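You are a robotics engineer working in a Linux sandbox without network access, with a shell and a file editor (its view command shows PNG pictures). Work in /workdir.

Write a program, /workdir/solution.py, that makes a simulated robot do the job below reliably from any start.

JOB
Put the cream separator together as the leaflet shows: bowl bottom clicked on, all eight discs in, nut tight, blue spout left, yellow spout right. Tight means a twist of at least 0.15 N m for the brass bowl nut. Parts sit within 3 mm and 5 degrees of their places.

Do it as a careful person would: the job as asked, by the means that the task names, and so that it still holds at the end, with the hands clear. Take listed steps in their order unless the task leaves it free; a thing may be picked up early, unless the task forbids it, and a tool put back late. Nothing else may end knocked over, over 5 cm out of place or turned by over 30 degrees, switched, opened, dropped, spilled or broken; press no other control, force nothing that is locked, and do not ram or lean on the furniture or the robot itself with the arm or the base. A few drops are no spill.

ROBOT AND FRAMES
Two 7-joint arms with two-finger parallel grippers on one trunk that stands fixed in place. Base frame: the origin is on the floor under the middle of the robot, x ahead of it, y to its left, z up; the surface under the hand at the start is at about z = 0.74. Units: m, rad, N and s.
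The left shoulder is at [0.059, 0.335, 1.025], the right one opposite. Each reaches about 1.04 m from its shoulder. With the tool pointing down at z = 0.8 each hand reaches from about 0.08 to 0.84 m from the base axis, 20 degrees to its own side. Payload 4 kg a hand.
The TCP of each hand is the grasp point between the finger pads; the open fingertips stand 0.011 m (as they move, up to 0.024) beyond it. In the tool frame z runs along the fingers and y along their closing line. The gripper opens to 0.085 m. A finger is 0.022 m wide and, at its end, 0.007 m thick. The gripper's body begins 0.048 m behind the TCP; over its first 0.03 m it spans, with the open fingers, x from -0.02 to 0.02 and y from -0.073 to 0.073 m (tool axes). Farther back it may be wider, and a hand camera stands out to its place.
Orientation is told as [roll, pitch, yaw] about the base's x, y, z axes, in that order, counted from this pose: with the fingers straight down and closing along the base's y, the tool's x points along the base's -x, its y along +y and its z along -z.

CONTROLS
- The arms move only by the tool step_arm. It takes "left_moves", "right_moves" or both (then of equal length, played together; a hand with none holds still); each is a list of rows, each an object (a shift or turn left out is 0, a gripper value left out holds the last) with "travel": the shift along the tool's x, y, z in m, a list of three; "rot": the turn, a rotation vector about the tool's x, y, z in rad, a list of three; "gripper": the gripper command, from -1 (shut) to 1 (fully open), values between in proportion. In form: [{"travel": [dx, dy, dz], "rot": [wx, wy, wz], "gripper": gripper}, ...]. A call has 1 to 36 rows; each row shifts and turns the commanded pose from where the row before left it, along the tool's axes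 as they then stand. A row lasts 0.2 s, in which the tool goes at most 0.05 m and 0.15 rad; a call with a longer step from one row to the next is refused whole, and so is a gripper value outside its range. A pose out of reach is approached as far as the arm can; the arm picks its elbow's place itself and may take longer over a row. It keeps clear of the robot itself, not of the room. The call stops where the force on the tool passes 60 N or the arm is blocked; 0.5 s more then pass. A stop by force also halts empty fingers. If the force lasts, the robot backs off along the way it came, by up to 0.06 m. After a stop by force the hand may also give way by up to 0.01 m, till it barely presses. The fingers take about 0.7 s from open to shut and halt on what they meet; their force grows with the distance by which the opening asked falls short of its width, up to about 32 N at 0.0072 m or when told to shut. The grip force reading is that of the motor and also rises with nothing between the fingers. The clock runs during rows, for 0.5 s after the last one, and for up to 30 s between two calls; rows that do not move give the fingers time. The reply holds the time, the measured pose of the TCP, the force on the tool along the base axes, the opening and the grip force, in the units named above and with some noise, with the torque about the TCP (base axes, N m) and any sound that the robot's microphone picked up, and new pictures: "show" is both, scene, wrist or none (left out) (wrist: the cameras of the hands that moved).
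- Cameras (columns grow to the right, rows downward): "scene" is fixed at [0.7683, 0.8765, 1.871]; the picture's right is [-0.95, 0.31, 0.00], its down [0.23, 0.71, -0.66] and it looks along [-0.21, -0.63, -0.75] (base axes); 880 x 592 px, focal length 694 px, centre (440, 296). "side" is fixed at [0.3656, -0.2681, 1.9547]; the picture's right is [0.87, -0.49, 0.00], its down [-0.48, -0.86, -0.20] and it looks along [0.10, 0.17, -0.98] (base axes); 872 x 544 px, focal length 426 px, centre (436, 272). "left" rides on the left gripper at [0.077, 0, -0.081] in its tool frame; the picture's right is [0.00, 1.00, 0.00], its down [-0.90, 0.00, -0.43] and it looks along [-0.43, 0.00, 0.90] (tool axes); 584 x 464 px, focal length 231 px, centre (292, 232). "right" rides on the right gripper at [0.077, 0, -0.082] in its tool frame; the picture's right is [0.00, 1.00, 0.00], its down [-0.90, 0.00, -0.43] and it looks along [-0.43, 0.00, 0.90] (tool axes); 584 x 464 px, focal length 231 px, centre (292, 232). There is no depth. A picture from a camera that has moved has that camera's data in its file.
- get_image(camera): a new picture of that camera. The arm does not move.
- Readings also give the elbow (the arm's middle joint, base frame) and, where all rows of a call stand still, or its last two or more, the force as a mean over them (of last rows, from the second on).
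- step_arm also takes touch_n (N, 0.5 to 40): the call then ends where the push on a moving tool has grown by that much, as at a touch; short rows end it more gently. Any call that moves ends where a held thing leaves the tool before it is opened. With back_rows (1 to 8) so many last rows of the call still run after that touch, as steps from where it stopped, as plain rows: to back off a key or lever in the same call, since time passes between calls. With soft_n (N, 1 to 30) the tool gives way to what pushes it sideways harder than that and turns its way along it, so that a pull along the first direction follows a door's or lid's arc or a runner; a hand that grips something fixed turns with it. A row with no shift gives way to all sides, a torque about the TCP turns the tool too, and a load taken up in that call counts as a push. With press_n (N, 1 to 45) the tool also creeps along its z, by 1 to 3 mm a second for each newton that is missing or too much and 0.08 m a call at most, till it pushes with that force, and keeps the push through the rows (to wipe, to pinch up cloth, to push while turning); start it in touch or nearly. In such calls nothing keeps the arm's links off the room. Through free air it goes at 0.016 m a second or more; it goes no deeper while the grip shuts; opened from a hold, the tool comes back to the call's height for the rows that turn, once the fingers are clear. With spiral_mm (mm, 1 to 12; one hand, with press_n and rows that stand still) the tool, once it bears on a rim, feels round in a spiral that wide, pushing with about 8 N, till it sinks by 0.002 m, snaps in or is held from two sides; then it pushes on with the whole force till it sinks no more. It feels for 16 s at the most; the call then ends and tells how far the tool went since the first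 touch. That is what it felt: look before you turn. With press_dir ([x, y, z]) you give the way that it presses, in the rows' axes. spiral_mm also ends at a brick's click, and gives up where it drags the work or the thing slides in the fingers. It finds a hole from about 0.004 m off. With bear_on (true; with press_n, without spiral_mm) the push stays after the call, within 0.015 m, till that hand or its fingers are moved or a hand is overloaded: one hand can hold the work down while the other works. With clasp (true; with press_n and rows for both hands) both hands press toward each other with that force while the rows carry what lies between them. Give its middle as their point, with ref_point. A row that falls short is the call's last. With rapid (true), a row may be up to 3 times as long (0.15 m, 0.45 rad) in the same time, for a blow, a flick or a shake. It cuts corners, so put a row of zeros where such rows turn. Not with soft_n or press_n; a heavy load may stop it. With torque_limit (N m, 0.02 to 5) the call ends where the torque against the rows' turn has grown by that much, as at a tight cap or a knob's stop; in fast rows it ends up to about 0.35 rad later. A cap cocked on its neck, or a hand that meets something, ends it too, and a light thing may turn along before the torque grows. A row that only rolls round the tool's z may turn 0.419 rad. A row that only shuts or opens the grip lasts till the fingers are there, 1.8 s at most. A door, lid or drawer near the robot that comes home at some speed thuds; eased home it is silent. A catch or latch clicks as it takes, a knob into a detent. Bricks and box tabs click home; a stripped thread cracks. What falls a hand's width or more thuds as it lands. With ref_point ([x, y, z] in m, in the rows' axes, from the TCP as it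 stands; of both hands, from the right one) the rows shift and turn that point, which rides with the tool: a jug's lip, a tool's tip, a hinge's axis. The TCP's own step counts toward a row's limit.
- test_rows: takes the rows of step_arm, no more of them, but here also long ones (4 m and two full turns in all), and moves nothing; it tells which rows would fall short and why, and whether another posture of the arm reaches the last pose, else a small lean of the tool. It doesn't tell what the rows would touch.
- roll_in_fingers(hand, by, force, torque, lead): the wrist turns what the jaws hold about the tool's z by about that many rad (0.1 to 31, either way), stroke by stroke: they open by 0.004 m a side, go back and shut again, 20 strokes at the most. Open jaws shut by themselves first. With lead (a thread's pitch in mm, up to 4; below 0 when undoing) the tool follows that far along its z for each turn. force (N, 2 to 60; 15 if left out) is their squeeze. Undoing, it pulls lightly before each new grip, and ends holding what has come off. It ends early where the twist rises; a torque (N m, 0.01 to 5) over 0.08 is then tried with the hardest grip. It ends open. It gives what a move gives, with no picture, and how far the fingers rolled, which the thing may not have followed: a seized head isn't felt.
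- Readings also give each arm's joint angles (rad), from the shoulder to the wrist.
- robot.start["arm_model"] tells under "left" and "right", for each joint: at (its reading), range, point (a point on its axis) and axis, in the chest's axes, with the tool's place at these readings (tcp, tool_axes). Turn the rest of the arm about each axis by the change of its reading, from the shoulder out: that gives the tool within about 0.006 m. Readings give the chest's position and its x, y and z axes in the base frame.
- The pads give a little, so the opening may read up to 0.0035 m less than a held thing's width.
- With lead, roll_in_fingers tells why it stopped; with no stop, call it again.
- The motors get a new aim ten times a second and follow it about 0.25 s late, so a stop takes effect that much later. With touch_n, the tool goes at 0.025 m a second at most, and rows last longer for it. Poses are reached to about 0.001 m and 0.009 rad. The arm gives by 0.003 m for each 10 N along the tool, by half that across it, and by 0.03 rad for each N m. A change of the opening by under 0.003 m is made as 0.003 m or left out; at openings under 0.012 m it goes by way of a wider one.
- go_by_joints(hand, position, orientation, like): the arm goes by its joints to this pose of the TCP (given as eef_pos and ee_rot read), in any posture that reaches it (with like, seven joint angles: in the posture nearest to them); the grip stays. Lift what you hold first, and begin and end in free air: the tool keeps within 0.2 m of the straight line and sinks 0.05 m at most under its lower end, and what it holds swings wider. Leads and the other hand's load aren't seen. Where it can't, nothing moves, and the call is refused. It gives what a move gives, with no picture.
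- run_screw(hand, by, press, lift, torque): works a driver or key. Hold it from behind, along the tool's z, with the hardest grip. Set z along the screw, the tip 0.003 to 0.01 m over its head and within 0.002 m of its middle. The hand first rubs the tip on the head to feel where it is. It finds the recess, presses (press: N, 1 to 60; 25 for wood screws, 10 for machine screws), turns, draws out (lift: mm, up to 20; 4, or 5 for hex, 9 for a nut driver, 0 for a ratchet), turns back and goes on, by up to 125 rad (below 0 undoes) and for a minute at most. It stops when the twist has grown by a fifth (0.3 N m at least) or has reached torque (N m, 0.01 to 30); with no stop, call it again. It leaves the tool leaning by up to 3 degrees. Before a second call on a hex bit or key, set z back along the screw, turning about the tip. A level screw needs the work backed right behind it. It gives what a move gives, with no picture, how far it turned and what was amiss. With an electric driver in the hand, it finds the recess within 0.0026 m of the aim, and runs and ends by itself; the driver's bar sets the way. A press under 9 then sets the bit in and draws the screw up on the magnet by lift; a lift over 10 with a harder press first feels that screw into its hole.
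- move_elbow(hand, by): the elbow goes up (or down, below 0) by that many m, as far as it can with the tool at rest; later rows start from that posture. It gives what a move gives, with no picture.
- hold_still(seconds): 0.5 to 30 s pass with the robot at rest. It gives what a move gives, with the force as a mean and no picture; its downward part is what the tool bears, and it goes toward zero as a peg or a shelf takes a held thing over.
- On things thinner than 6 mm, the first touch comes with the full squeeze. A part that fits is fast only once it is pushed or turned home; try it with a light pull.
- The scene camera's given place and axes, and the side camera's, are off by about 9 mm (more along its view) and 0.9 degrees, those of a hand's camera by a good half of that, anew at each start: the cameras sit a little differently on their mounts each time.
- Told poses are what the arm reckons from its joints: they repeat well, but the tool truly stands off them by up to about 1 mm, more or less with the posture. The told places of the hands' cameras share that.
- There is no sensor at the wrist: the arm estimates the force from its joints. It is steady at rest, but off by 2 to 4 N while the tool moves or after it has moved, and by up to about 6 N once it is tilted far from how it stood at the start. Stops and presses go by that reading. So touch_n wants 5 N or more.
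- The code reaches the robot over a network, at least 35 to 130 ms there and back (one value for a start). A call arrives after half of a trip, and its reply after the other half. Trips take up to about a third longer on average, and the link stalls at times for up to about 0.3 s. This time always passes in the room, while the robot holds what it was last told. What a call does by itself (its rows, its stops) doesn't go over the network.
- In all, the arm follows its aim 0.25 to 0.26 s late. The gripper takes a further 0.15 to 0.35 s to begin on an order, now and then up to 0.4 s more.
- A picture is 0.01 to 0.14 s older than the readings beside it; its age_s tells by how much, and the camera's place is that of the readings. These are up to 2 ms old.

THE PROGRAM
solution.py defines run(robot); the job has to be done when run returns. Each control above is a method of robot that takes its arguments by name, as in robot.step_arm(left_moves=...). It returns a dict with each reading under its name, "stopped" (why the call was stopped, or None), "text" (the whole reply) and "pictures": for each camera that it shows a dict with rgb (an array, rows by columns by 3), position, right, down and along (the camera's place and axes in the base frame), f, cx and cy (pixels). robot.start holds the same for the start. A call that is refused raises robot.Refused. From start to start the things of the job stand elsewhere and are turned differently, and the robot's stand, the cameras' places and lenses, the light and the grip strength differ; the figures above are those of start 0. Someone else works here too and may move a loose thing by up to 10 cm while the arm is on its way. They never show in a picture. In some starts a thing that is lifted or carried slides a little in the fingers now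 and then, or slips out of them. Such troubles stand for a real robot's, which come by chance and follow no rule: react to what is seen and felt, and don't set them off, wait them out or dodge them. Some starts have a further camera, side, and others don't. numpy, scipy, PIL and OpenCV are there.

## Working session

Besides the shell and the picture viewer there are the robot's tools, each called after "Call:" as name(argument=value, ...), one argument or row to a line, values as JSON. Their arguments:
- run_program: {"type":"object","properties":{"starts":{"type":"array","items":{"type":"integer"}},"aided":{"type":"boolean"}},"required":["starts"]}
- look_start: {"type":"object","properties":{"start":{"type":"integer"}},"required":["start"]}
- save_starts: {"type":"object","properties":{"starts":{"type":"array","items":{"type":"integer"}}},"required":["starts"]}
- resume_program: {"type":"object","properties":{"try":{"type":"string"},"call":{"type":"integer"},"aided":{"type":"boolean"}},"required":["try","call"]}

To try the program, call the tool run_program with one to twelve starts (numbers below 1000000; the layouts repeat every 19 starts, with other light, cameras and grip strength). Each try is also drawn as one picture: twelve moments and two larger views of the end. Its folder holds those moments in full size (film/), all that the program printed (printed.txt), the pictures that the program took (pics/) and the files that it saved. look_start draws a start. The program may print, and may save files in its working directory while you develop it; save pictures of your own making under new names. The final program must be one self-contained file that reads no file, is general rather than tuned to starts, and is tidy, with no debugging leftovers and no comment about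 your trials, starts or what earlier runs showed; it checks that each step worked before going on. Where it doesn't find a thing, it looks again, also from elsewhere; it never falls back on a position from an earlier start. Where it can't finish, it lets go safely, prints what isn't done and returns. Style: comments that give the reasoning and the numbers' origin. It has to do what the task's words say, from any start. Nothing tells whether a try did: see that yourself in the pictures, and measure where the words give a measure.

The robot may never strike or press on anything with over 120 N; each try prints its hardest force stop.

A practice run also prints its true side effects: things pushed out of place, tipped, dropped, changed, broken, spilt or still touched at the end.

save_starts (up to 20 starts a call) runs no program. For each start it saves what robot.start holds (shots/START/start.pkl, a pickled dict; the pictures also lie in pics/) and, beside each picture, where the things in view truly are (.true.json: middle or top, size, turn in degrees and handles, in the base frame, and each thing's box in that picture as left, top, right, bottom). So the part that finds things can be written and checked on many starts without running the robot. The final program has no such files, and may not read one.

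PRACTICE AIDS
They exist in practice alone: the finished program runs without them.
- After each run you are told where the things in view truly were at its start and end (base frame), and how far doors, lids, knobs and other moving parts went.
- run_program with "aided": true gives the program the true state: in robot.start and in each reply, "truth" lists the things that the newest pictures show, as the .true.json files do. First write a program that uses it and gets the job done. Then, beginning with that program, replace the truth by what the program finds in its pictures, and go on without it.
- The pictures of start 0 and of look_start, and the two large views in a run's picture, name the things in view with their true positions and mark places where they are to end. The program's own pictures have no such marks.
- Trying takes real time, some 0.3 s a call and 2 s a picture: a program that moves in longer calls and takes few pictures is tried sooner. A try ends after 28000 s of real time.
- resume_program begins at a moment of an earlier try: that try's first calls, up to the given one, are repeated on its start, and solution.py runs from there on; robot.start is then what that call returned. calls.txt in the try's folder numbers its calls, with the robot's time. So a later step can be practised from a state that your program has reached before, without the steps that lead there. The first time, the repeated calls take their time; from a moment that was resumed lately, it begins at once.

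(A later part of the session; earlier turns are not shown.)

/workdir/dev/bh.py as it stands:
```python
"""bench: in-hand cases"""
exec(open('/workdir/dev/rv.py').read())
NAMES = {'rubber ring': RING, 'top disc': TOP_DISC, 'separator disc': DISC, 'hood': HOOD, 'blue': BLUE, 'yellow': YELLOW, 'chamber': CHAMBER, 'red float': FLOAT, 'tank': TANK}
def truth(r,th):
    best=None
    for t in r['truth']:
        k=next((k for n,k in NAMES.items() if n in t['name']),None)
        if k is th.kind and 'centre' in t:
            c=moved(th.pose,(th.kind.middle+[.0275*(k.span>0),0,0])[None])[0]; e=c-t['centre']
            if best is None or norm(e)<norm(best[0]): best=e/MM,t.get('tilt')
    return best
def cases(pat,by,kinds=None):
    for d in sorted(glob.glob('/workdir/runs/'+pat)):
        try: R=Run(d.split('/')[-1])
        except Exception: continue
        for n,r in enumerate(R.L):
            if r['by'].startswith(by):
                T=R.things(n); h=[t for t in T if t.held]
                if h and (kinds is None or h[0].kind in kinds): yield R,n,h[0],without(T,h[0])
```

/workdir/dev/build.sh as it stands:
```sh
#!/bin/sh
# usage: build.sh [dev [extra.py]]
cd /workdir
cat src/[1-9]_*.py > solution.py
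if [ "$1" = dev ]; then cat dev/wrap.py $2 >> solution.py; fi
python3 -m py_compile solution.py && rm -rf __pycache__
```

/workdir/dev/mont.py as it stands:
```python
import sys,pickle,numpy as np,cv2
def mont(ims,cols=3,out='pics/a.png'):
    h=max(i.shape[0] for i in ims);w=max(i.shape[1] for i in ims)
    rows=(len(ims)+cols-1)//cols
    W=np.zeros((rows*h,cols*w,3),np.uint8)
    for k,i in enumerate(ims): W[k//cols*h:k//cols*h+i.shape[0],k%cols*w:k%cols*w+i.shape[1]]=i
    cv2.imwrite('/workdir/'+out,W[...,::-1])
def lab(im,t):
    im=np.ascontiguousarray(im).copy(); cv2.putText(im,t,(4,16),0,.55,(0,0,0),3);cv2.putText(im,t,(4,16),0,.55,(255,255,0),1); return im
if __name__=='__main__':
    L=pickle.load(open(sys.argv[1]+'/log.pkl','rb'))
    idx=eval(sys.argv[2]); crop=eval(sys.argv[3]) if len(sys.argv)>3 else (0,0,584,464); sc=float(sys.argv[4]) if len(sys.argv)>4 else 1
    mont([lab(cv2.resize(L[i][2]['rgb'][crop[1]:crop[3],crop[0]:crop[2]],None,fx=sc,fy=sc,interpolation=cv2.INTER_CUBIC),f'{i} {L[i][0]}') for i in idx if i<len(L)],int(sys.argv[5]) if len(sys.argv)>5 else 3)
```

```bash
cd /workdir; dev/build.sh dev; free -m; cat /sys/fs/cgroup/memory.max 2>/dev/null; nproc; cat dev/rs.py; cat dev/an.sh; ls runs; df -h /workdir | tail -1
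```

```text
               total        used        free      shared  buff/cache   available
Mem:            3984         367        3551          13         292        3616
Swap:              0           0           0
2
"""replay take_stock on recorded surveys: python3 dev/rs.py glob..."""
exec(open('/workdir/dev/rv.py').read())
import os
def stock(d):
    R=Run(os.path.basename(d)); J=Job.__new__(Job); J.hands=list(R.hands.values())
    for h in J.hands: h.mount=np.eye(4)
    V=[R.view(n) for n in range(len(R.L)) if R.L[n]['by'].startswith('survey')]; J.take_stock(V); return R,J,V
if __name__=='__main__':
  for g in sys.argv[1:]:
    for d in sorted(glob.glob('/workdir/runs/'+g)):
        if not os.path.exists(d+'/views.pkl'): continue
        t0=time.time(); R,J,V=stock(d); T=J.scene.things; have=[t.kind for t in T]
        fits={}
        for t in T: fits[t.kind.name]=min(fits.get(t.kind.name,1),match(replace(t),best_views(t,V),J.scene.but(t)))
        errs=[]
        for tr in {tuple(x['centre']):x for r in R.L[:len(V)] for x in r['truth'] if 'centre' in x}.values():
            errs.append(min(norm(moved(t.pose,(t.kind.middle+[.0275*(t.kind.span==360),0,0])[None])[0]-tr['centre']) for t in T))
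        print(os.path.basename(d),'%.0fs'%(time.time()-t0),'lack',[k.name for k in (REST,STAND,LEAFLET) if k not in have]+[t.kind.name for t in J.missing],'propped',[t.kind.name for t in T if t.propped],'maxerr %.1f'%(max(errs or [0])/MM),{k:round(float(f),2) for k,f in fits.items() if f<.53})
#!/bin/sh
# anomalies of runs: an.sh 020 [width]
for d in /workdir/runs/$1*; do echo "== $(basename $d) $(grep '^\[' $d/dev.txt | tail -1 | cut -d' ' -f1)"
awk '/^\[[0-9|]*\] [A-Z]/{cur=$2 $3} /!!|NUDGE|UNSEEN|CANNOT|SPIRAL|STOP|FOUND|heard|Error|hook error|stopped:/ && !/heard: snap|torque asked/{ $1=$1; print cur ": " $0}' $d/dev.txt | uniq -f2 | cut -c1-${2:-190} | head -${3:-14}; done
002_start0
003_start6
004_start6
005_start6
006_start6
007_start0
007_start1
007_start2
007_start3
007_start4
007_start5
007_start7
007_start8
008_start19
008_start20
008_start21
008_start22
008_start23
008_start24
008_start25
008_start26
008_start27
008_start28
009_start6
010_start6
011_start6
012_start6
013_start6
014_start25
015_start29
015_start30
015_start31
016_start29
017_start32
017_start33
017_start34
017_start35
018_start32
019_start33
019_start34
019_start35
019_start36
019_start37
019_start38
020_start33
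020_start34
020_start35
020_start36
020_start37
020_start38
021_start34
021_start37
021_start38
022_start39
022_start40
022_start41
022_start42
022_start43
022_start44
022_start45
022_start46
023_start39
023_start47
024_start48
024_start49
024_start50
024_start51
024_start52
024_start53
024_start54
024_start55
024_start56
024_start57
024_start58
024_start59
/dev/vda        252G  4.7G   77G   6% /
```

```bash
cd /workdir; cat dev/dry.py dev/pl.py dev/rv.py dev/off.py
```

```text
"""dry run of the planner over the recorded layouts: dry.py [layouts]"""
exec(open('/workdir/dev/pl.py').read())
SC=pickle.load(open('/workdir/dev/scenes.pkl','rb'))
def job(L):
    table,T=SC[L]; J=Job.__new__(Job); J.hands=mkhands(); J.scene=Scene(table,[Thing(KINDS[n],p.copy(),f,pr) for n,p,f,pr in T]); J.can_follow=lambda h,g:True; J.to_do=list(STEPS); J.now=Progress(); return J
def dry(J,step,thing):
    out=[]
    for _ in range(5):
        leg=J.choose(thing,step)
        if leg is None: out.append('NONE'); break
        out.append('%s%.1f%s'%(leg.hand.side[0]+'T'*(J.scene.margin<.005),leg.cost,'' if leg.rest is None else '>%d>'%(tilt(leg.end@inverse(leg.grip.pose))/DEG)))
        if leg.rest is None: break
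        thing.pose=leg.rest; thing.propped=False
    thing.pose=J.scene.seat(step,step.seat); thing.fitted=True
    return ''.join(out)
if __name__=='__main__':
  for L in map(int,sys.argv[1:] or sorted(SC)):
    J=job(L); t0=time.time(); row=[]
    for step in STEPS:
        if step.kind is BLUE:
            for s in hemmed_in(J.scene,STEPS[STEPS.index(step):],J.hands):
                J.now.aside=True; th=J.scene.loose(s.kind)[0]; leg=J.choose(th,s); J.now.aside=False
                row.append('ASIDE %s %s'%(s.kind.name,leg and '%.1f %s'%(leg.cost,desc(leg.start))))
                if leg: th.pose=leg.rest
        th=min([t for t in J.scene.things if t.kind is step.kind and not t.fitted],key=J.scene.off_axis)
        r=dry(J,step,th)
        if step.kind is not DISC or len(r)>4: row.append(step.kind.name[-5:].strip()+':'+r)
    print(L,' '.join(row),'%ds'%(time.time()-t0),flush=True)
"""planner replay"""
exec(open('/workdir/dev/bh.py').read())
def desc(p):
    l, f = lean_and_facing(p); return '(%.3f,%.3f,%.3f f%d l%d)' % (*place(p), f / DEG, norm(l) / DEG)
def mkscene(T):
    b=next(t for t in T if t.kind is BASE); T.sort(key=lambda t:t is not b); x,y=place(b.pose)[:2]
    return Scene(np.float32([(x-.24,y-.635),(x+.435,y-.635),(x+.435,y+.635),(x-.24,y+.635)]),T)
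def mkhands(R=None):
    hs=[]
    for s in ('left','right'):
        h=Hand(None,{s+'_ee_rot':[0,0,0],s+'_eef_pos':[0,0,0]},s); h.pose=h.home; h.readings={s+'_joint angles':[0]*7,s+'_opening':.085}; h.camera=R.hands[s].camera if R else None; hs.append(h)
    return hs
def topview(sc,path='/tmp/o.png'):
    im=np.full((800,1400,3),230,np.uint8); f=lambda p:np.c_[700-p[:,1]*1000,1100-p[:,0]*1000].astype(np.int32)
    cv2.polylines(im,[f(sc.table)],True,(0,0,0))
    for t in sc.things:
        p=f(t.footprint()[:,0]); cv2.polylines(im,[p],True,(200,0,0)); cv2.putText(im,t.kind.name[:9],tuple(int(a) for a in p.mean(0)-(25,0)),0,.4,(0,0,0))
    cv2.imwrite(path,cv2.resize(im[100:],None,fx=.7,fy=.7,interpolation=cv2.INTER_AREA))
"""views of real-solution runs"""
import sys,pickle,glob,time,numpy as np
sys.path.insert(0,'/workdir/dev')
from mont import mont,lab
for f in sorted(glob.glob('/workdir/src/[1-7]_*.py')): exec(compile(open(f).read(),f,'exec'))
np.set_printoptions(precision=1,suppress=True,linewidth=200)
KINDS={k.name:k for k in list(globals().values()) if isinstance(k,Kind)}
class Run:
    def __init__(s,run):
        s.dir=glob.glob(f'/workdir/runs/{run}')[0]; s.L=[]; f=open(s.dir+'/views.pkl','rb')
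        while f.peek(1):
            r=pickle.load(f); s.L+=r if isinstance(r,list) else [r]
        s.hands={}
        for side in ('left','right'):
            h=s.hands[side]=Hand(None,{side+'_ee_rot':[0,0,0],side+'_eef_pos':[0,0,0]},side); last=[r for r in s.L if r['side']==side]
            if last: h.mount=last[-1]['mount']; h.camera=last[-1]['camera']
    def rgb(s,n): return cv2.imdecode(s.L[n]['picture']['rgb'],1)
    def view(s,n):
        r=s.L[n]; h=s.hands[r['side']]; h.readings=r['st']; h.brown=h.brown
        v=View(dict(r['picture'],rgb=s.rgb(n)),h); v.rgb=s.rgb(n); v.n=n; return v
    def things(s,n):
        out=[]
        for name,pose,fitted,held in s.L[n]['things']:
            t=Thing(KINDS[name],pose.copy(),fitted); t.held=held; out.append(t)
        return out
def over(v,things,sc=2,crop=None,others=None,mask=False,gap=4):
    im=v.rgb.copy()
    if mask: im[~v.free]=(im[~v.free]*.6+[0,80,0]).astype(np.uint8)
    im=cv2.resize(im,None,fx=sc,fy=sc,interpolation=cv2.INTER_CUBIC)
    for t in things:
        P,n=v.lines(t,[o for o in (others or things) if o is not t],gap)
        for x,y in ((v.project(P)[0]+.5)*sc-.5).round().astype(int): im[max(y-(sc>2),0):y+1,max(x-(sc>2),0):x+1]=(255,0,255)
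    if crop is not None: im=im[int(max(crop[1],0)*sc):int(crop[3]*sc),int(max(crop[0],0)*sc):int(crop[2]*sc)]
    return im
def zoom(v,t,size=420,others=None,k=1.05,draw=True):
    u,d=v.project(t.middle); r=min(t.kind.bound*v.focal/d*k,290); sc=size/(2*r)
    return over(v,([t] if draw is True else draw or []),sc,(u[0]-r,u[1]-r,u[0]+r,u[1]+r),others)[:size,:size]
def sheet(ims,cols,path='/tmp/o.png',names=None):
    H=max(i.shape[0] for i in ims); W=max(i.shape[1] for i in ims); rows=-(-len(ims)//cols)
    out=np.zeros((rows*H,cols*W,3),np.uint8)
    for n,i in enumerate(ims):
        y,x=n//cols*H,n%cols*W; out[y:y+i.shape[0],x:x+i.shape[1]]=i
        if names: cv2.putText(out,str(names[n]),(x+3,y+14),0,.45,(255,255,0),1,cv2.LINE_AA)
    cv2.imwrite(path,out[...,::-1])
"""true offsets of the upper parts from the bowl's axis: off.py run..."""
exec(open('/workdir/dev/pl.py').read())
NM={'blue':BLUE,'yellow':YELLOW,'chamber':CHAMBER,'red float':FLOAT,'tank':TANK,'plug':PLUG,'hood':HOOD}
def tr_xy(r,kind):
    for t in r['truth']:
        k=next((k for n,k in NM.items() if n in t['name']),None)
        if k is kind and 'centre' in t:
            c=np.array(t['centre'][:2])
            if kind.span:
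                a=t['yaw']*DEG+(np.pi if kind is BLUE else 0); c=c-.0275*np.array([np.cos(a),np.sin(a)])
            return c
def true_axis(R):
    b=next(place(t[1])[:2] for r in R.L for t in r['things'] if t[0]=='base')
    S={(t['name'],round(t['centre'][2],3)):t['centre'][:2] for r in R.L if any(x[0]=='hood' and x[2] for x in r['things']) or sum(x[2] for x in r['things'])>11 for t in r['truth'] if 'centre' in t and any(k in t['name'] for k in ('disc','ring','hood')) and norm(b-t['centre'][:2])<.005 and t['centre'][2]<.89}
    return np.mean(list(S.values()),0),len(S),np.std(list(S.values()),0)
if __name__=='__main__':
  for g in sys.argv[1:]:
    for d in sorted(glob.glob('/workdir/runs/'+g)):
        try: R=Run(d.split('/')[-1]); ax,n,sd=true_axis(R)
        except Exception as e: continue
        if not n: continue
        s=''
        for k in (BLUE,YELLOW,CHAMBER,FLOAT,TANK,PLUG):
            seen=[tr_xy(r,k) for r in R.L if tr_xy(r,k) is not None and any(x[0]==k.name and x[2] for x in r['things'])]
            if seen: s+=' %s %s>%s'%(k.name[-7:].split()[0][:4],(seen[0]-ax)*1000,(seen[-1]-ax)*1000)
        print(d.split('/')[-1][4:],s.replace('  ',' '))
```

```bash
cd /workdir; timeout 500 python3 dev/rs.py '024_start5[3469]' '024_start49'
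```

```text
Traceback (most recent call last):
  File "/workdir/dev/rs.py", line 14, in <module>
    for t in T: fits[t.kind.name]=min(fits.get(t.kind.name,1),match(replace(t),best_views(t,V),J.scene.but(t)))
                                                              ~~~~~^^^^^^^^^^^^^^^^^^^^^^^^^^^^^^^^^^^^^^^^^^^
  File "/workdir/src/4_search.py", line 23, in match
    scores = fits(thing, views, others, motions, soft)
TypeError: 'dict' object is not callable
```

```bash
cd /workdir; sed -i 's/fits={}/FT={}/; s/fits\[t.kind.name\]=min(fits.get/FT[t.kind.name]=min(FT.get/; s/in fits.items()/in FT.items()/' dev/rs.py; timeout 550 python3 dev/rs.py '024_start5[3469]' '024_start49'
```

```text
024_start53 21s lack [] propped [] maxerr 2.8 {'plug': 0.47}
024_start54 19s lack [] propped ['rubber ring'] maxerr 1.3 {'bowl bottom': 0.49}
024_start56 18s lack [] propped [] maxerr 1.2 {}
024_start59 19s lack [] propped ['leaflet'] maxerr 2.1 {'bowl bottom': 0.52}
024_start49 21s lack [] propped [] maxerr 1.7 {'bowl bottom': 0.48}
```

Call:
run_program(
  starts=[64,66,67,69,70,71,72,74,76,78],
  aided=true,
)

```text
start 64: the program ran to its end; ended at 1227 s after 788 calls; force stops 0; side effects: none; picture: runs/025_start64/film.png
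truly, at the start (base frame, m): red rubber ring middle [0.617, 0.406, 0.742], turned -137.0 degrees; separator disc middle [0.363, 0.085, 0.753], turned 93.0 degrees; separator disc middle [0.367, 0.181, 0.753], turned -97.0 degrees; separator disc middle [0.362, 0.293, 0.753], turned -98.0 degrees; separator disc middle [0.354, 0.391, 0.753], turned 19.0 degrees; separator disc middle [0.45, 0.086, 0.753], turned -89.0 degrees; separator disc middle [0.46, 0.191, 0.753], turned -87.0 degrees; separator disc middle [0.455, 0.291, 0.753], turned -92.0 degrees; separator disc middle [0.446, 0.426, 0.753], turned -80.0 degrees; white top disc middle [0.677, 0.249, 0.758], turned 86.0 degrees; separator bowl hood middle [0.555, 0.241, 0.784], turned -95.0 degrees; blue skim spout middle [0.394, -0.2, 0.786], turned 107.0 degrees; yellow cream spout middle [0.425, -0.444, 0.756], turned 22.0 degrees; white float chamber middle [0.768, -0.032, 0.76], turned 126.0 degrees; red float middle [0.545, -0.152, 0.75], turned -67.0 degrees; steel milk tank middle [0.66, -0.312, 0.773], turned 10.0 degrees
truly, at the end (base frame, m): red rubber ring middle [0.538, -0.03, 0.818], turned 167.0 degrees; separator disc middle [0.538, -0.031, 0.836], turned 97.0 degrees; separator disc middle [0.538, -0.031, 0.848], turned -157.0 degrees; separator disc middle [0.538, -0.03, 0.859], turned -159.0 degrees; separator disc middle [0.538, -0.03, 0.865], turned -37.0 degrees; separator disc middle [0.538, -0.03, 0.83], turned -81.0 degrees; separator disc middle [0.539, -0.03, 0.842], turned -147.0 degrees; separator disc middle [0.538, -0.03, 0.853], turned -152.0 degrees; separator disc middle [0.538, -0.03, 0.871], turned -140.0 degrees; white top disc middle [0.538, -0.03, 0.882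], turned 26.0 degrees; separator bowl hood middle [0.539, -0.03, 0.864], turned -111.0 degrees; blue skim spout middle [0.536, -0.004, 0.846], turned -89.0 degrees; yellow cream spout middle [0.538, -0.058, 0.902], turned -90.0 degrees; white float chamber middle [0.537, -0.031, 0.932], turned 127.0 degrees; red float middle [0.538, -0.031, 0.935], turned -37.0 degrees; steel milk tank middle [0.537, -0.032, 0.979], turned 10.0 degrees
The separator is put together.

start 66: the program ran to its end; ended at 1088 s after 664 calls; force stops 0; side effects: none; picture: runs/025_start66/film.png
truly, at the start (base frame, m): red rubber ring middle [0.692, 0.381, 0.742], turned 15.0 degrees; separator disc middle [0.474, 0.017, 0.753], turned 17.0 degrees; separator disc middle [0.409, 0.114, 0.753], turned -52.0 degrees; separator disc middle [0.401, 0.228, 0.753], turned -108.0 degrees; separator disc middle [0.413, 0.324, 0.753], turned -90.0 degrees; separator disc middle [0.599, 0.097, 0.753], turned -108.0 degrees; separator disc middle [0.501, 0.128, 0.753], turned -94.0 degrees; separator disc middle [0.494, 0.225, 0.753], turned -90.0 degrees; separator disc middle [0.496, 0.31, 0.753], turned -91.0 degrees; white top disc middle [0.717, 0.198, 0.758], turned -34.0 degrees; separator bowl hood middle [0.444, 0.417, 0.784], turned 18.0 degrees; blue skim spout middle [0.456, -0.255, 0.786], turned -84.0 degrees; yellow cream spout middle [0.488, -0.46, 0.756], turned 36.0 degrees; white float chamber middle [0.635, -0.265, 0.76], turned 7.0 degrees; red float middle [0.697, -0.15, 0.75], turned -14.0 degrees; steel milk tank middle [0.699, -0.538, 0.773], turned -167.0 degrees
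truly, at the end (base frame, m): red rubber ring middle [0.588, -0.08, 0.817], turned -33.0 degrees; separator disc middle [0.588, -0.08, 0.831], turned 17.0 degrees; separator disc middle [0.588, -0.08, 0.849], turned -53.0 degrees; separator disc middle [0.588, -0.08, 0.861], turned -112.0 degrees; separator disc middle [0.588, -0.08, 0.873], turned -76.0 degrees; separator disc middle [0.589, -0.08, 0.837], turned -104.0 degrees; separator disc middle [0.589, -0.08, 0.843], turned -98.0 degrees; separator disc middle [0.588, -0.08, 0.855], turned -91.0 degrees; separator disc middle [0.588, -0.08, 0.867], turned -121.0 degrees; white top disc middle [0.589, -0.08, 0.884], turned -48.0 degrees; separator bowl hood middle [0.589, -0.08, 0.864], turned -28.0 degrees; blue skim spout middle [0.588, -0.052, 0.846], turned -91.0 degrees; yellow cream spout middle [0.588, -0.108, 0.902], turned -89.0 degrees; white float chamber middle [0.588, -0.081, 0.932], turned 7.0 degrees; red float middle [0.588, -0.081, 0.935], turned -14.0 degrees; steel milk tank middle [0.588, -0.08, 0.979], turned -124.0 degrees
disc: the disc has been moved
The separator is put together.

start 67: the program ran to its end; ended at 908 s after 527 calls; force stops 0; side effects: sep disc on the floor; picture: runs/025_start67/film.png
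truly, at the start (base frame, m): red rubber ring middle [0.539, 0.54, 0.742], turned 115.0 degrees; separator disc middle [0.293, 0.143, 0.753], turned 0.0 degrees; separator disc middle [0.287, 0.265, 0.753], turned -91.0 degrees; separator disc middle [0.318, 0.375, 0.753], turned -111.0 degrees; separator disc middle [0.31, 0.52, 0.753], turned -11.0 degrees; separator disc middle [0.399, 0.131, 0.753], turned 23.0 degrees; separator disc middle [0.405, 0.288, 0.753], turned -90.0 degrees; separator disc middle [0.411, 0.391, 0.753], turned -92.0 degrees; separator disc middle [0.41, 0.493, 0.753], turned -86.0 degrees; white top disc middle [0.605, 0.331, 0.758], turned 177.0 degrees; separator bowl hood middle [0.489, 0.304, 0.784], turned -87.0 degrees; blue skim spout middle [0.34, -0.114, 0.786], turned -86.0 degrees; yellow cream spout middle [0.39, -0.332, 0.756], turned 11.0 degrees; white float chamber middle [0.578, -0.144, 0.76], turned -108.0 degrees; red float middle [0.707, -0.025, 0.75], turned 149.0 degrees; steel milk tank middle [0.636, -0.348, 0.773], turned 92.0 degrees
truly, at the end (base frame, m): 
disc: the fingers shut to 0 mm, which isn't the disc
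disc: not where it was: disc
disc: stopped in row 18 (left hand): the held thing left the tool; the commanded pose is now the measured one
disc: not where it was: disc
Gave up: the disc couldn't be put in. Not done: disc, top disc, hood, nut, blue spout, yellow spout, float chamber, float, tank, plug

start 69: the program ran to its end; ended at 1189 s after 725 calls; force stops 0; side effects: none; picture: runs/025_start69/film.png
truly, at the start (base frame, m): red rubber ring middle [0.667, 0.287, 0.742], turned 84.0 degrees; separator disc middle [0.384, 0.027, 0.753], turned -103.0 degrees; separator disc middle [0.338, 0.168, 0.753], turned -158.0 degrees; separator disc middle [0.332, 0.27, 0.753], turned -79.0 degrees; separator disc middle [0.363, 0.413, 0.753], turned 69.0 degrees; separator disc middle [0.474, 0.04, 0.753], turned -173.0 degrees; separator disc middle [0.436, 0.147, 0.753], turned -89.0 degrees; separator disc middle [0.449, 0.28, 0.753], turned -91.0 degrees; separator disc middle [0.573, 0.394, 0.753], turned 168.0 degrees; white top disc middle [0.648, 0.184, 0.758], turned -78.0 degrees; separator bowl hood middle [0.547, 0.188, 0.784], turned -85.0 degrees; blue skim spout middle [0.366, -0.252, 0.786], turned -36.0 degrees; yellow cream spout middle [0.415, -0.476, 0.756], turned 25.0 degrees; white float chamber middle [0.564, -0.258, 0.76], turned -16.0 degrees; red float middle [0.686, -0.089, 0.75], turned 76.0 degrees; steel milk tank middle [0.609, -0.523, 0.773], turned -91.0 degrees
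truly, at the end (base frame, m): red rubber ring middle [0.538, -0.08, 0.817], turned 37.0 degrees; separator disc middle [0.539, -0.081, 0.837], turned -113.0 degrees; separator disc middle [0.538, -0.08, 0.849], turned -158.0 degrees; separator disc middle [0.538, -0.081, 0.861], turned -78.0 degrees; separator disc middle [0.538, -0.08, 0.873], turned 38.0 degrees; separator disc middle [0.538, -0.08, 0.831], turned -177.0 degrees; separator disc middle [0.538, -0.081, 0.843], turned -90.0 degrees; separator disc middle [0.539, -0.08, 0.855], turned -112.0 degrees; separator disc middle [0.538, -0.081, 0.867], turned 137.0 degrees; white top disc middle [0.539, -0.08, 0.884], turned -107.0 degrees; separator bowl hood middle [0.538, -0.08, 0.864], turned -131.0 degrees; blue skim spout middle [0.539, -0.051, 0.846], turned -91.0 degrees; yellow cream spout middle [0.539, -0.108, 0.902], turned -89.0 degrees; white float chamber middle [0.538, -0.08, 0.932], turned -17.0 degrees; red float middle [0.538, -0.081, 0.935], turned 76.0 degrees; steel milk tank middle [0.537, -0.08, 0.979], turned -91.0 degrees
plug: no clear way for the left hand
The separator is put together.

start 70: the program ran to its end; ended at 1176 s after 702 calls; force stops 0; side effects: none; picture: runs/025_start70/film.png
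truly, at the start (base frame, m): red rubber ring middle [0.6, 0.341, 0.748], turned 40.0 degrees; separator disc middle [0.375, 0.089, 0.753], turned -90.0 degrees; separator disc middle [0.342, 0.177, 0.753], turned -96.0 degrees; separator disc middle [0.336, 0.27, 0.753], turned 11.0 degrees; separator disc middle [0.327, 0.422, 0.753], turned -121.0 degrees; separator disc middle [0.468, 0.046, 0.753], turned 176.0 degrees; separator disc middle [0.456, 0.192, 0.753], turned -70.0 degrees; separator disc middle [0.43, 0.283, 0.753], turned -83.0 degrees; separator disc middle [0.429, 0.468, 0.753], turned 33.0 degrees; white top disc middle [0.644, 0.198, 0.758], turned 135.0 degrees; separator bowl hood middle [0.724, 0.008, 0.784], turned -67.0 degrees; blue skim spout middle [0.425, -0.241, 0.786], turned -96.0 degrees; yellow cream spout middle [0.396, -0.478, 0.756], turned 138.0 degrees; white float chamber middle [0.739, -0.148, 0.76], turned 129.0 degrees; red float middle [0.305, -0.061, 0.75], turned -115.0 degrees; steel milk tank middle [0.61, -0.394, 0.773], turned 93.0 degrees
truly, at the end (base frame, m): red rubber ring middle [0.539, -0.03, 0.818], turned -8.0 degrees; separator disc middle [0.537, -0.03, 0.836], turned -77.0 degrees; separator disc middle [0.538, -0.03, 0.848], turned -93.0 degrees; separator disc middle [0.537, -0.03, 0.859], turned 14.0 degrees; separator disc middle [0.537, -0.03, 0.865], turned -103.0 degrees; separator disc middle [0.539, -0.03, 0.83], turned 172.0 degrees; separator disc middle [0.538, -0.03, 0.842], turned -125.0 degrees; separator disc middle [0.538, -0.03, 0.853], turned -111.0 degrees; separator disc middle [0.537, -0.03, 0.871], turned -35.0 degrees; white top disc middle [0.537, -0.03, 0.882], turned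 78.0 degrees; separator bowl hood middle [0.537, -0.03, 0.864], turned -64.0 degrees; blue skim spout middle [0.538, -0.002, 0.846], turned -91.0 degrees; yellow cream spout middle [0.539, -0.057, 0.902], turned -89.0 degrees; white float chamber middle [0.538, -0.029, 0.932], turned 174.0 degrees; red float middle [0.537, -0.03, 0.935], turned -130.0 degrees; steel milk tank middle [0.537, -0.03, 0.979], turned 94.0 degrees
The separator is put together.

start 71: the program ran to its end; ended at 1195 s after 759 calls; force stops 0; side effects: none; picture: runs/025_start71/film.png
truly, at the start (base frame, m): red rubber ring middle [0.733, 0.278, 0.748], turned -31.0 degrees; separator disc middle [0.44, -0.034, 0.753], turned 68.0 degrees; separator disc middle [0.459, 0.089, 0.753], turned 25.0 degrees; separator disc middle [0.455, 0.179, 0.753], turned -4.0 degrees; separator disc middle [0.451, 0.279, 0.753], turned -113.0 degrees; separator disc middle [0.543, -0.034, 0.753], turned -29.0 degrees; separator disc middle [0.551, 0.093, 0.753], turned -95.0 degrees; separator disc middle [0.58, 0.225, 0.753], turned -100.0 degrees; separator disc middle [0.612, 0.384, 0.753], turned -72.0 degrees; white top disc middle [0.777, 0.163, 0.758], turned 176.0 degrees; separator bowl hood middle [0.664, 0.102, 0.784], turned -97.0 degrees; blue skim spout middle [0.542, -0.295, 0.786], turned -110.0 degrees; yellow cream spout middle [0.512, -0.509, 0.756], turned 26.0 degrees; white float chamber middle [0.838, -0.319, 0.76], turned 1.0 degrees; red float middle [0.872, -0.163, 0.75], turned -44.0 degrees; steel milk tank middle [0.745, -0.554, 0.773], turned -51.0 degrees
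truly, at the end (base frame, m): red rubber ring middle [0.638, -0.13, 0.818], turned -63.0 degrees; separator disc middle [0.637, -0.131, 0.836], turned 70.0 degrees; separator disc middle [0.637, -0.131, 0.848], turned 25.0 degrees; separator disc middle [0.637, -0.13, 0.859], turned -18.0 degrees; separator disc middle [0.638, -0.131, 0.865], turned -172.0 degrees; separator disc middle [0.638, -0.13, 0.83], turned -30.0 degrees; separator disc middle [0.637, -0.131, 0.842], turned -110.0 degrees; separator disc middle [0.638, -0.131, 0.853], turned -124.0 degrees; separator disc middle [0.637, -0.131, 0.871], turned -96.0 degrees; white top disc middle [0.637, -0.131, 0.882], turned 146.0 degrees; separator bowl hood middle [0.637, -0.131, 0.865], turned -94.0 degrees; blue skim spout middle [0.639, -0.102, 0.846], turned -93.0 degrees; yellow cream spout middle [0.638, -0.157, 0.902], turned -91.0 degrees; white float chamber middle [0.637, -0.13, 0.932], turned 47.0 degrees; red float middle [0.637, -0.131, 0.935], turned -44.0 degrees; steel milk tank middle [0.637, -0.13, 0.979], turned -33.0 degrees
disc: not where it was: disc
The separator is put together.

start 72: the program ran to its end; ended at 1173 s after 707 calls; force stops 0; side effects: none; picture: runs/025_start72/film.png
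truly, at the start (base frame, m): red rubber ring middle [0.633, 0.378, 0.742], turned -152.0 degrees; separator disc middle [0.36, 0.035, 0.753], turned 110.0 degrees; separator disc middle [0.355, 0.213, 0.753], turned -37.0 degrees; separator disc middle [0.364, 0.354, 0.753], turned 170.0 degrees; separator disc middle [0.455, 0.484, 0.753], turned 54.0 degrees; separator disc middle [0.456, 0.083, 0.753], turned -86.0 degrees; separator disc middle [0.456, 0.174, 0.753], turned -98.0 degrees; separator disc middle [0.449, 0.291, 0.753], turned -90.0 degrees; separator disc middle [0.448, 0.392, 0.753], turned -90.0 degrees; white top disc middle [0.667, 0.249, 0.758], turned -108.0 degrees; separator bowl hood middle [0.543, 0.235, 0.784], turned -90.0 degrees; blue skim spout middle [0.385, -0.203, 0.786], turned 87.0 degrees; yellow cream spout middle [0.404, -0.478, 0.756], turned -124.0 degrees; white float chamber middle [0.748, -0.093, 0.76], turned 148.0 degrees; red float middle [0.523, -0.208, 0.75], turned -115.0 degrees; steel milk tank middle [0.709, -0.329, 0.773], turned -17.0 degrees
truly, at the end (base frame, m): red rubber ring middle [0.538, -0.031, 0.817], turned 167.0 degrees; separator disc middle [0.538, -0.03, 0.836], turned 114.0 degrees; separator disc middle [0.539, -0.03, 0.848], turned -37.0 degrees; separator disc middle [0.538, -0.03, 0.859], turned 109.0 degrees; separator disc middle [0.538, -0.03, 0.871], turned -6.0 degrees; separator disc middle [0.538, -0.03, 0.83], turned -82.0 degrees; separator disc middle [0.539, -0.03, 0.842], turned -159.0 degrees; separator disc middle [0.538, -0.03, 0.853], turned -150.0 degrees; separator disc middle [0.538, -0.03, 0.865], turned -150.0 degrees; white top disc middle [0.539, -0.03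, 0.882], turned -170.0 degrees; separator bowl hood middle [0.539, -0.03, 0.864], turned -120.0 degrees; blue skim spout middle [0.539, -0.003, 0.846], turned -90.0 degrees; yellow cream spout middle [0.538, -0.057, 0.902], turned -93.0 degrees; white float chamber middle [0.538, -0.029, 0.932], turned -168.0 degrees; red float middle [0.538, -0.029, 0.935], turned -131.0 degrees; steel milk tank middle [0.538, -0.029, 0.979], turned -3.0 degrees
bowl bottom: the left arm fell short
plug: stopped in row 13 (left hand): the held thing left the tool; the commanded pose is now the measured one
The separator is put together.

start 74: the program ran to its end; ended at 1207 s after 760 calls; force stops 0; side effects: none; picture: runs/025_start74/film.png
truly, at the start (base frame, m): red rubber ring middle [0.647, 0.453, 0.742], turned 141.0 degrees; separator disc middle [0.334, 0.099, 0.753], turned 87.0 degrees; separator disc middle [0.346, 0.186, 0.753], turned -102.0 degrees; separator disc middle [0.352, 0.32, 0.753], turned 77.0 degrees; separator disc middle [0.414, 0.548, 0.753], turned -176.0 degrees; separator disc middle [0.446, 0.124, 0.753], turned 15.0 degrees; separator disc middle [0.454, 0.237, 0.753], turned -85.0 degrees; separator disc middle [0.44, 0.325, 0.753], turned -86.0 degrees; separator disc middle [0.411, 0.449, 0.753], turned 139.0 degrees; white top disc middle [0.647, 0.303, 0.758], turned 126.0 degrees; separator bowl hood middle [0.544, 0.275, 0.784], turned -90.0 degrees; blue skim spout middle [0.429, -0.161, 0.786], turned -86.0 degrees; yellow cream spout middle [0.499, -0.423, 0.756], turned 110.0 degrees; white float chamber middle [0.765, -0.167, 0.76], turned -77.0 degrees; red float middle [0.591, -0.125, 0.75],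 turned 17.0 degrees; steel milk tank middle [0.756, -0.343, 0.773], turned 112.0 degrees
truly, at the end (base frame, m): red rubber ring middle [0.538, 0.019, 0.817], turned 99.0 degrees; separator disc middle [0.538, 0.02, 0.836], turned 90.0 degrees; separator disc middle [0.539, 0.019, 0.848], turned -103.0 degrees; separator disc middle [0.538, 0.02, 0.859], turned 16.0 degrees; separator disc middle [0.538, 0.02, 0.871], turned 123.0 degrees; separator disc middle [0.538, 0.02, 0.83], turned -38.0 degrees; separator disc middle [0.538, 0.02, 0.842], turned -145.0 degrees; separator disc middle [0.538, 0.019, 0.853], turned -143.0 degrees; separator disc middle [0.538, 0.02, 0.865], turned 79.0 degrees; white top disc middle [0.538, 0.019, 0.882], turned 66.0 degrees; separator bowl hood middle [0.539, 0.02, 0.864], turned -150.0 degrees; blue skim spout middle [0.538, 0.047, 0.846], turned -92.0 degrees; yellow cream spout middle [0.534, -0.009, 0.902], turned -96.0 degrees; white float chamber middle [0.538, 0.019, 0.932], turned -94.0 degrees; red float middle [0.538, 0.02, 0.935], turned -33.0 degrees; steel milk tank middle [0.538, 0.02, 0.979], turned 153.0 degrees
float: stopped in row 4 (right hand): the held thing left the tool; the commanded pose is now the measured one
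float: no way is found to pick up the float
float: no way is found to pick up the float
tank: the tank isn't seen to have reached its seat
The separator is put together.

start 76: the program ran to its end; ended at 851 s after 515 calls; force stops 0; side effects: sep disc on the floor; picture: runs/025_start76/film.png
truly, at the start (base frame, m): red rubber ring middle [0.745, 0.288, 0.742], turned -81.0 degrees; separator disc middle [0.444, -0.046, 0.753], turned 99.0 degrees; separator disc middle [0.454, 0.143, 0.753], turned -173.0 degrees; separator disc middle [0.426, 0.234, 0.753], turned -94.0 degrees; separator disc middle [0.494, 0.368, 0.753], turned 121.0 degrees; separator disc middle [0.542, -0.039, 0.753], turned -163.0 degrees; separator disc middle [0.54, 0.102, 0.753], turned -94.0 degrees; separator disc middle [0.523, 0.232, 0.753], turned -7.0 degrees; separator disc middle [0.619, 0.344, 0.753], turned -34.0 degrees; white top disc middle [0.772, 0.171, 0.758], turned -125.0 degrees; separator bowl hood middle [0.648, 0.144, 0.784], turned -91.0 degrees; blue skim spout middle [0.467, -0.339, 0.786], turned -112.0 degrees; yellow cream spout middle [0.504, -0.588, 0.756], turned -107.0 degrees; white float chamber middle [0.806, -0.314, 0.76], turned -18.0 degrees; red float middle [0.76, -0.12, 0.75], turned -51.0 degrees; steel milk tank middle [0.676, -0.552, 0.773], turned 87.0 degrees
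truly, at the end (base frame, m): red rubber ring middle [0.637, -0.131, 0.817], turned -110.0 degrees; separator disc middle [0.638, -0.131, 0.836], turned 107.0 degrees; separator disc middle [0.638, -0.131, 0.842], turned 128.0 degrees; separator disc middle [0.638, -0.131, 0.854], turned -93.0 degrees; separator disc middle [0.638, -0.131, 0.866], turned 83.0 degrees; separator disc middle [0.638, -0.13, 0.83], turned -163.0 degrees; separator disc middle [0.108, 0.509, 0.013], turned 155.0 degrees; separator disc middle [0.639, -0.131, 0.848], turned -9.0 degrees; separator disc middle [0.638, -0.131, 0.86], turned -67.0 degrees; white top disc middle [0.772, 0.171, 0.758], turned -125.0 degrees; separator bowl hood middle [0.648, 0.144, 0.784], turned -91.0 degrees; blue skim spout middle [0.467, -0.339, 0.786], turned -112.0 degrees; yellow cream spout middle [0.504, -0.588, 0.756], turned -107.0 degrees; white float chamber middle [0.806, -0.314, 0.76], turned -18.0 degrees; red float middle [0.76, -0.12, 0.75], turned -51.0 degrees; steel milk tank middle [0.676, -0.552, 0.773], turned 87.0 degrees
disc: stopped in row 9 (right hand): the held thing left the tool; the commanded pose is now the measured one
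disc: not where it was: disc, disc
Gave up: the disc couldn't be put in. Not done: disc, top disc, hood, nut, blue spout, yellow spout, float chamber, float, tank, plug

start 78: the program ran to its end; ended at 1273 s after 833 calls; force stops 0; side effects: none; picture: runs/025_start78/film.png
truly, at the start (base frame, m): red rubber ring middle [0.779, 0.324, 0.742], turned 161.0 degrees; separator disc middle [0.456, 0.047, 0.753], turned -137.0 degrees; separator disc middle [0.463, 0.138, 0.753], turned -90.0 degrees; separator disc middle [0.472, 0.216, 0.753], turned -96.0 degrees; separator disc middle [0.448, 0.357, 0.753], turned -112.0 degrees; separator disc middle [0.585, 0.057, 0.753], turned -91.0 degrees; separator disc middle [0.553, 0.152, 0.753], turned -91.0 degrees; separator disc middle [0.555, 0.231, 0.753], turned -90.0 degrees; separator disc middle [0.547, 0.341, 0.753], turned -97.0 degrees; white top disc middle [0.739, 0.11, 0.758], turned 173.0 degrees; separator bowl hood middle [0.64, 0.201, 0.784], turned -89.0 degrees; blue skim spout middle [0.482, -0.262, 0.786], turned -82.0 degrees; yellow cream spout middle [0.524, -0.555, 0.756], turned -137.0 degrees; white float chamber middle [0.854, -0.166, 0.76], turned 19.0 degrees; red float middle [0.684, -0.194, 0.75], turned 99.0 degrees; steel milk tank middle [0.759, -0.427, 0.773], turned 155.0 degrees
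truly, at the end (base frame, m): red rubber ring middle [0.638, -0.08, 0.817], turned 120.0 degrees; separator disc middle [0.638, -0.081, 0.871], turned -111.0 degrees; separator disc middle [0.637, -0.08, 0.83], turned -98.0 degrees; separator disc middle [0.639, -0.08, 0.842], turned -91.0 degrees; separator disc middle [0.638, -0.08, 0.853], turned -89.0 degrees; separator disc middle [0.638, -0.08, 0.865], turned -127.0 degrees; white top disc middle [0.638, -0.08, 0.882], turned 143.0 degrees; separator bowl hood middle [0.638, -0.081, 0.864], turned -104.0 degrees; blue skim spout middle [0.637, -0.053, 0.846], turned -89.0 degrees; yellow cream spout middle [0.64, -0.107, 0.902], turned -86.0 degrees; white float chamber middle [0.637, -0.08, 0.932], turned 27.0 degrees; red float middle [0.638, -0.08, 0.935], turned 105.0 degrees; steel milk tank middle [0.638, -0.08, 0.979], turned -176.0 degrees; black tap plug middle [0.638, -0.08, 0.995], turned 151.0 degrees; separator bowl bottom middle [0.638, -0.08, 0.862], turned -152.0 degrees; brass bowl nut middle [0.638, -0.08, 0.913], turned 148.0 degrees
The separator is put together.
```

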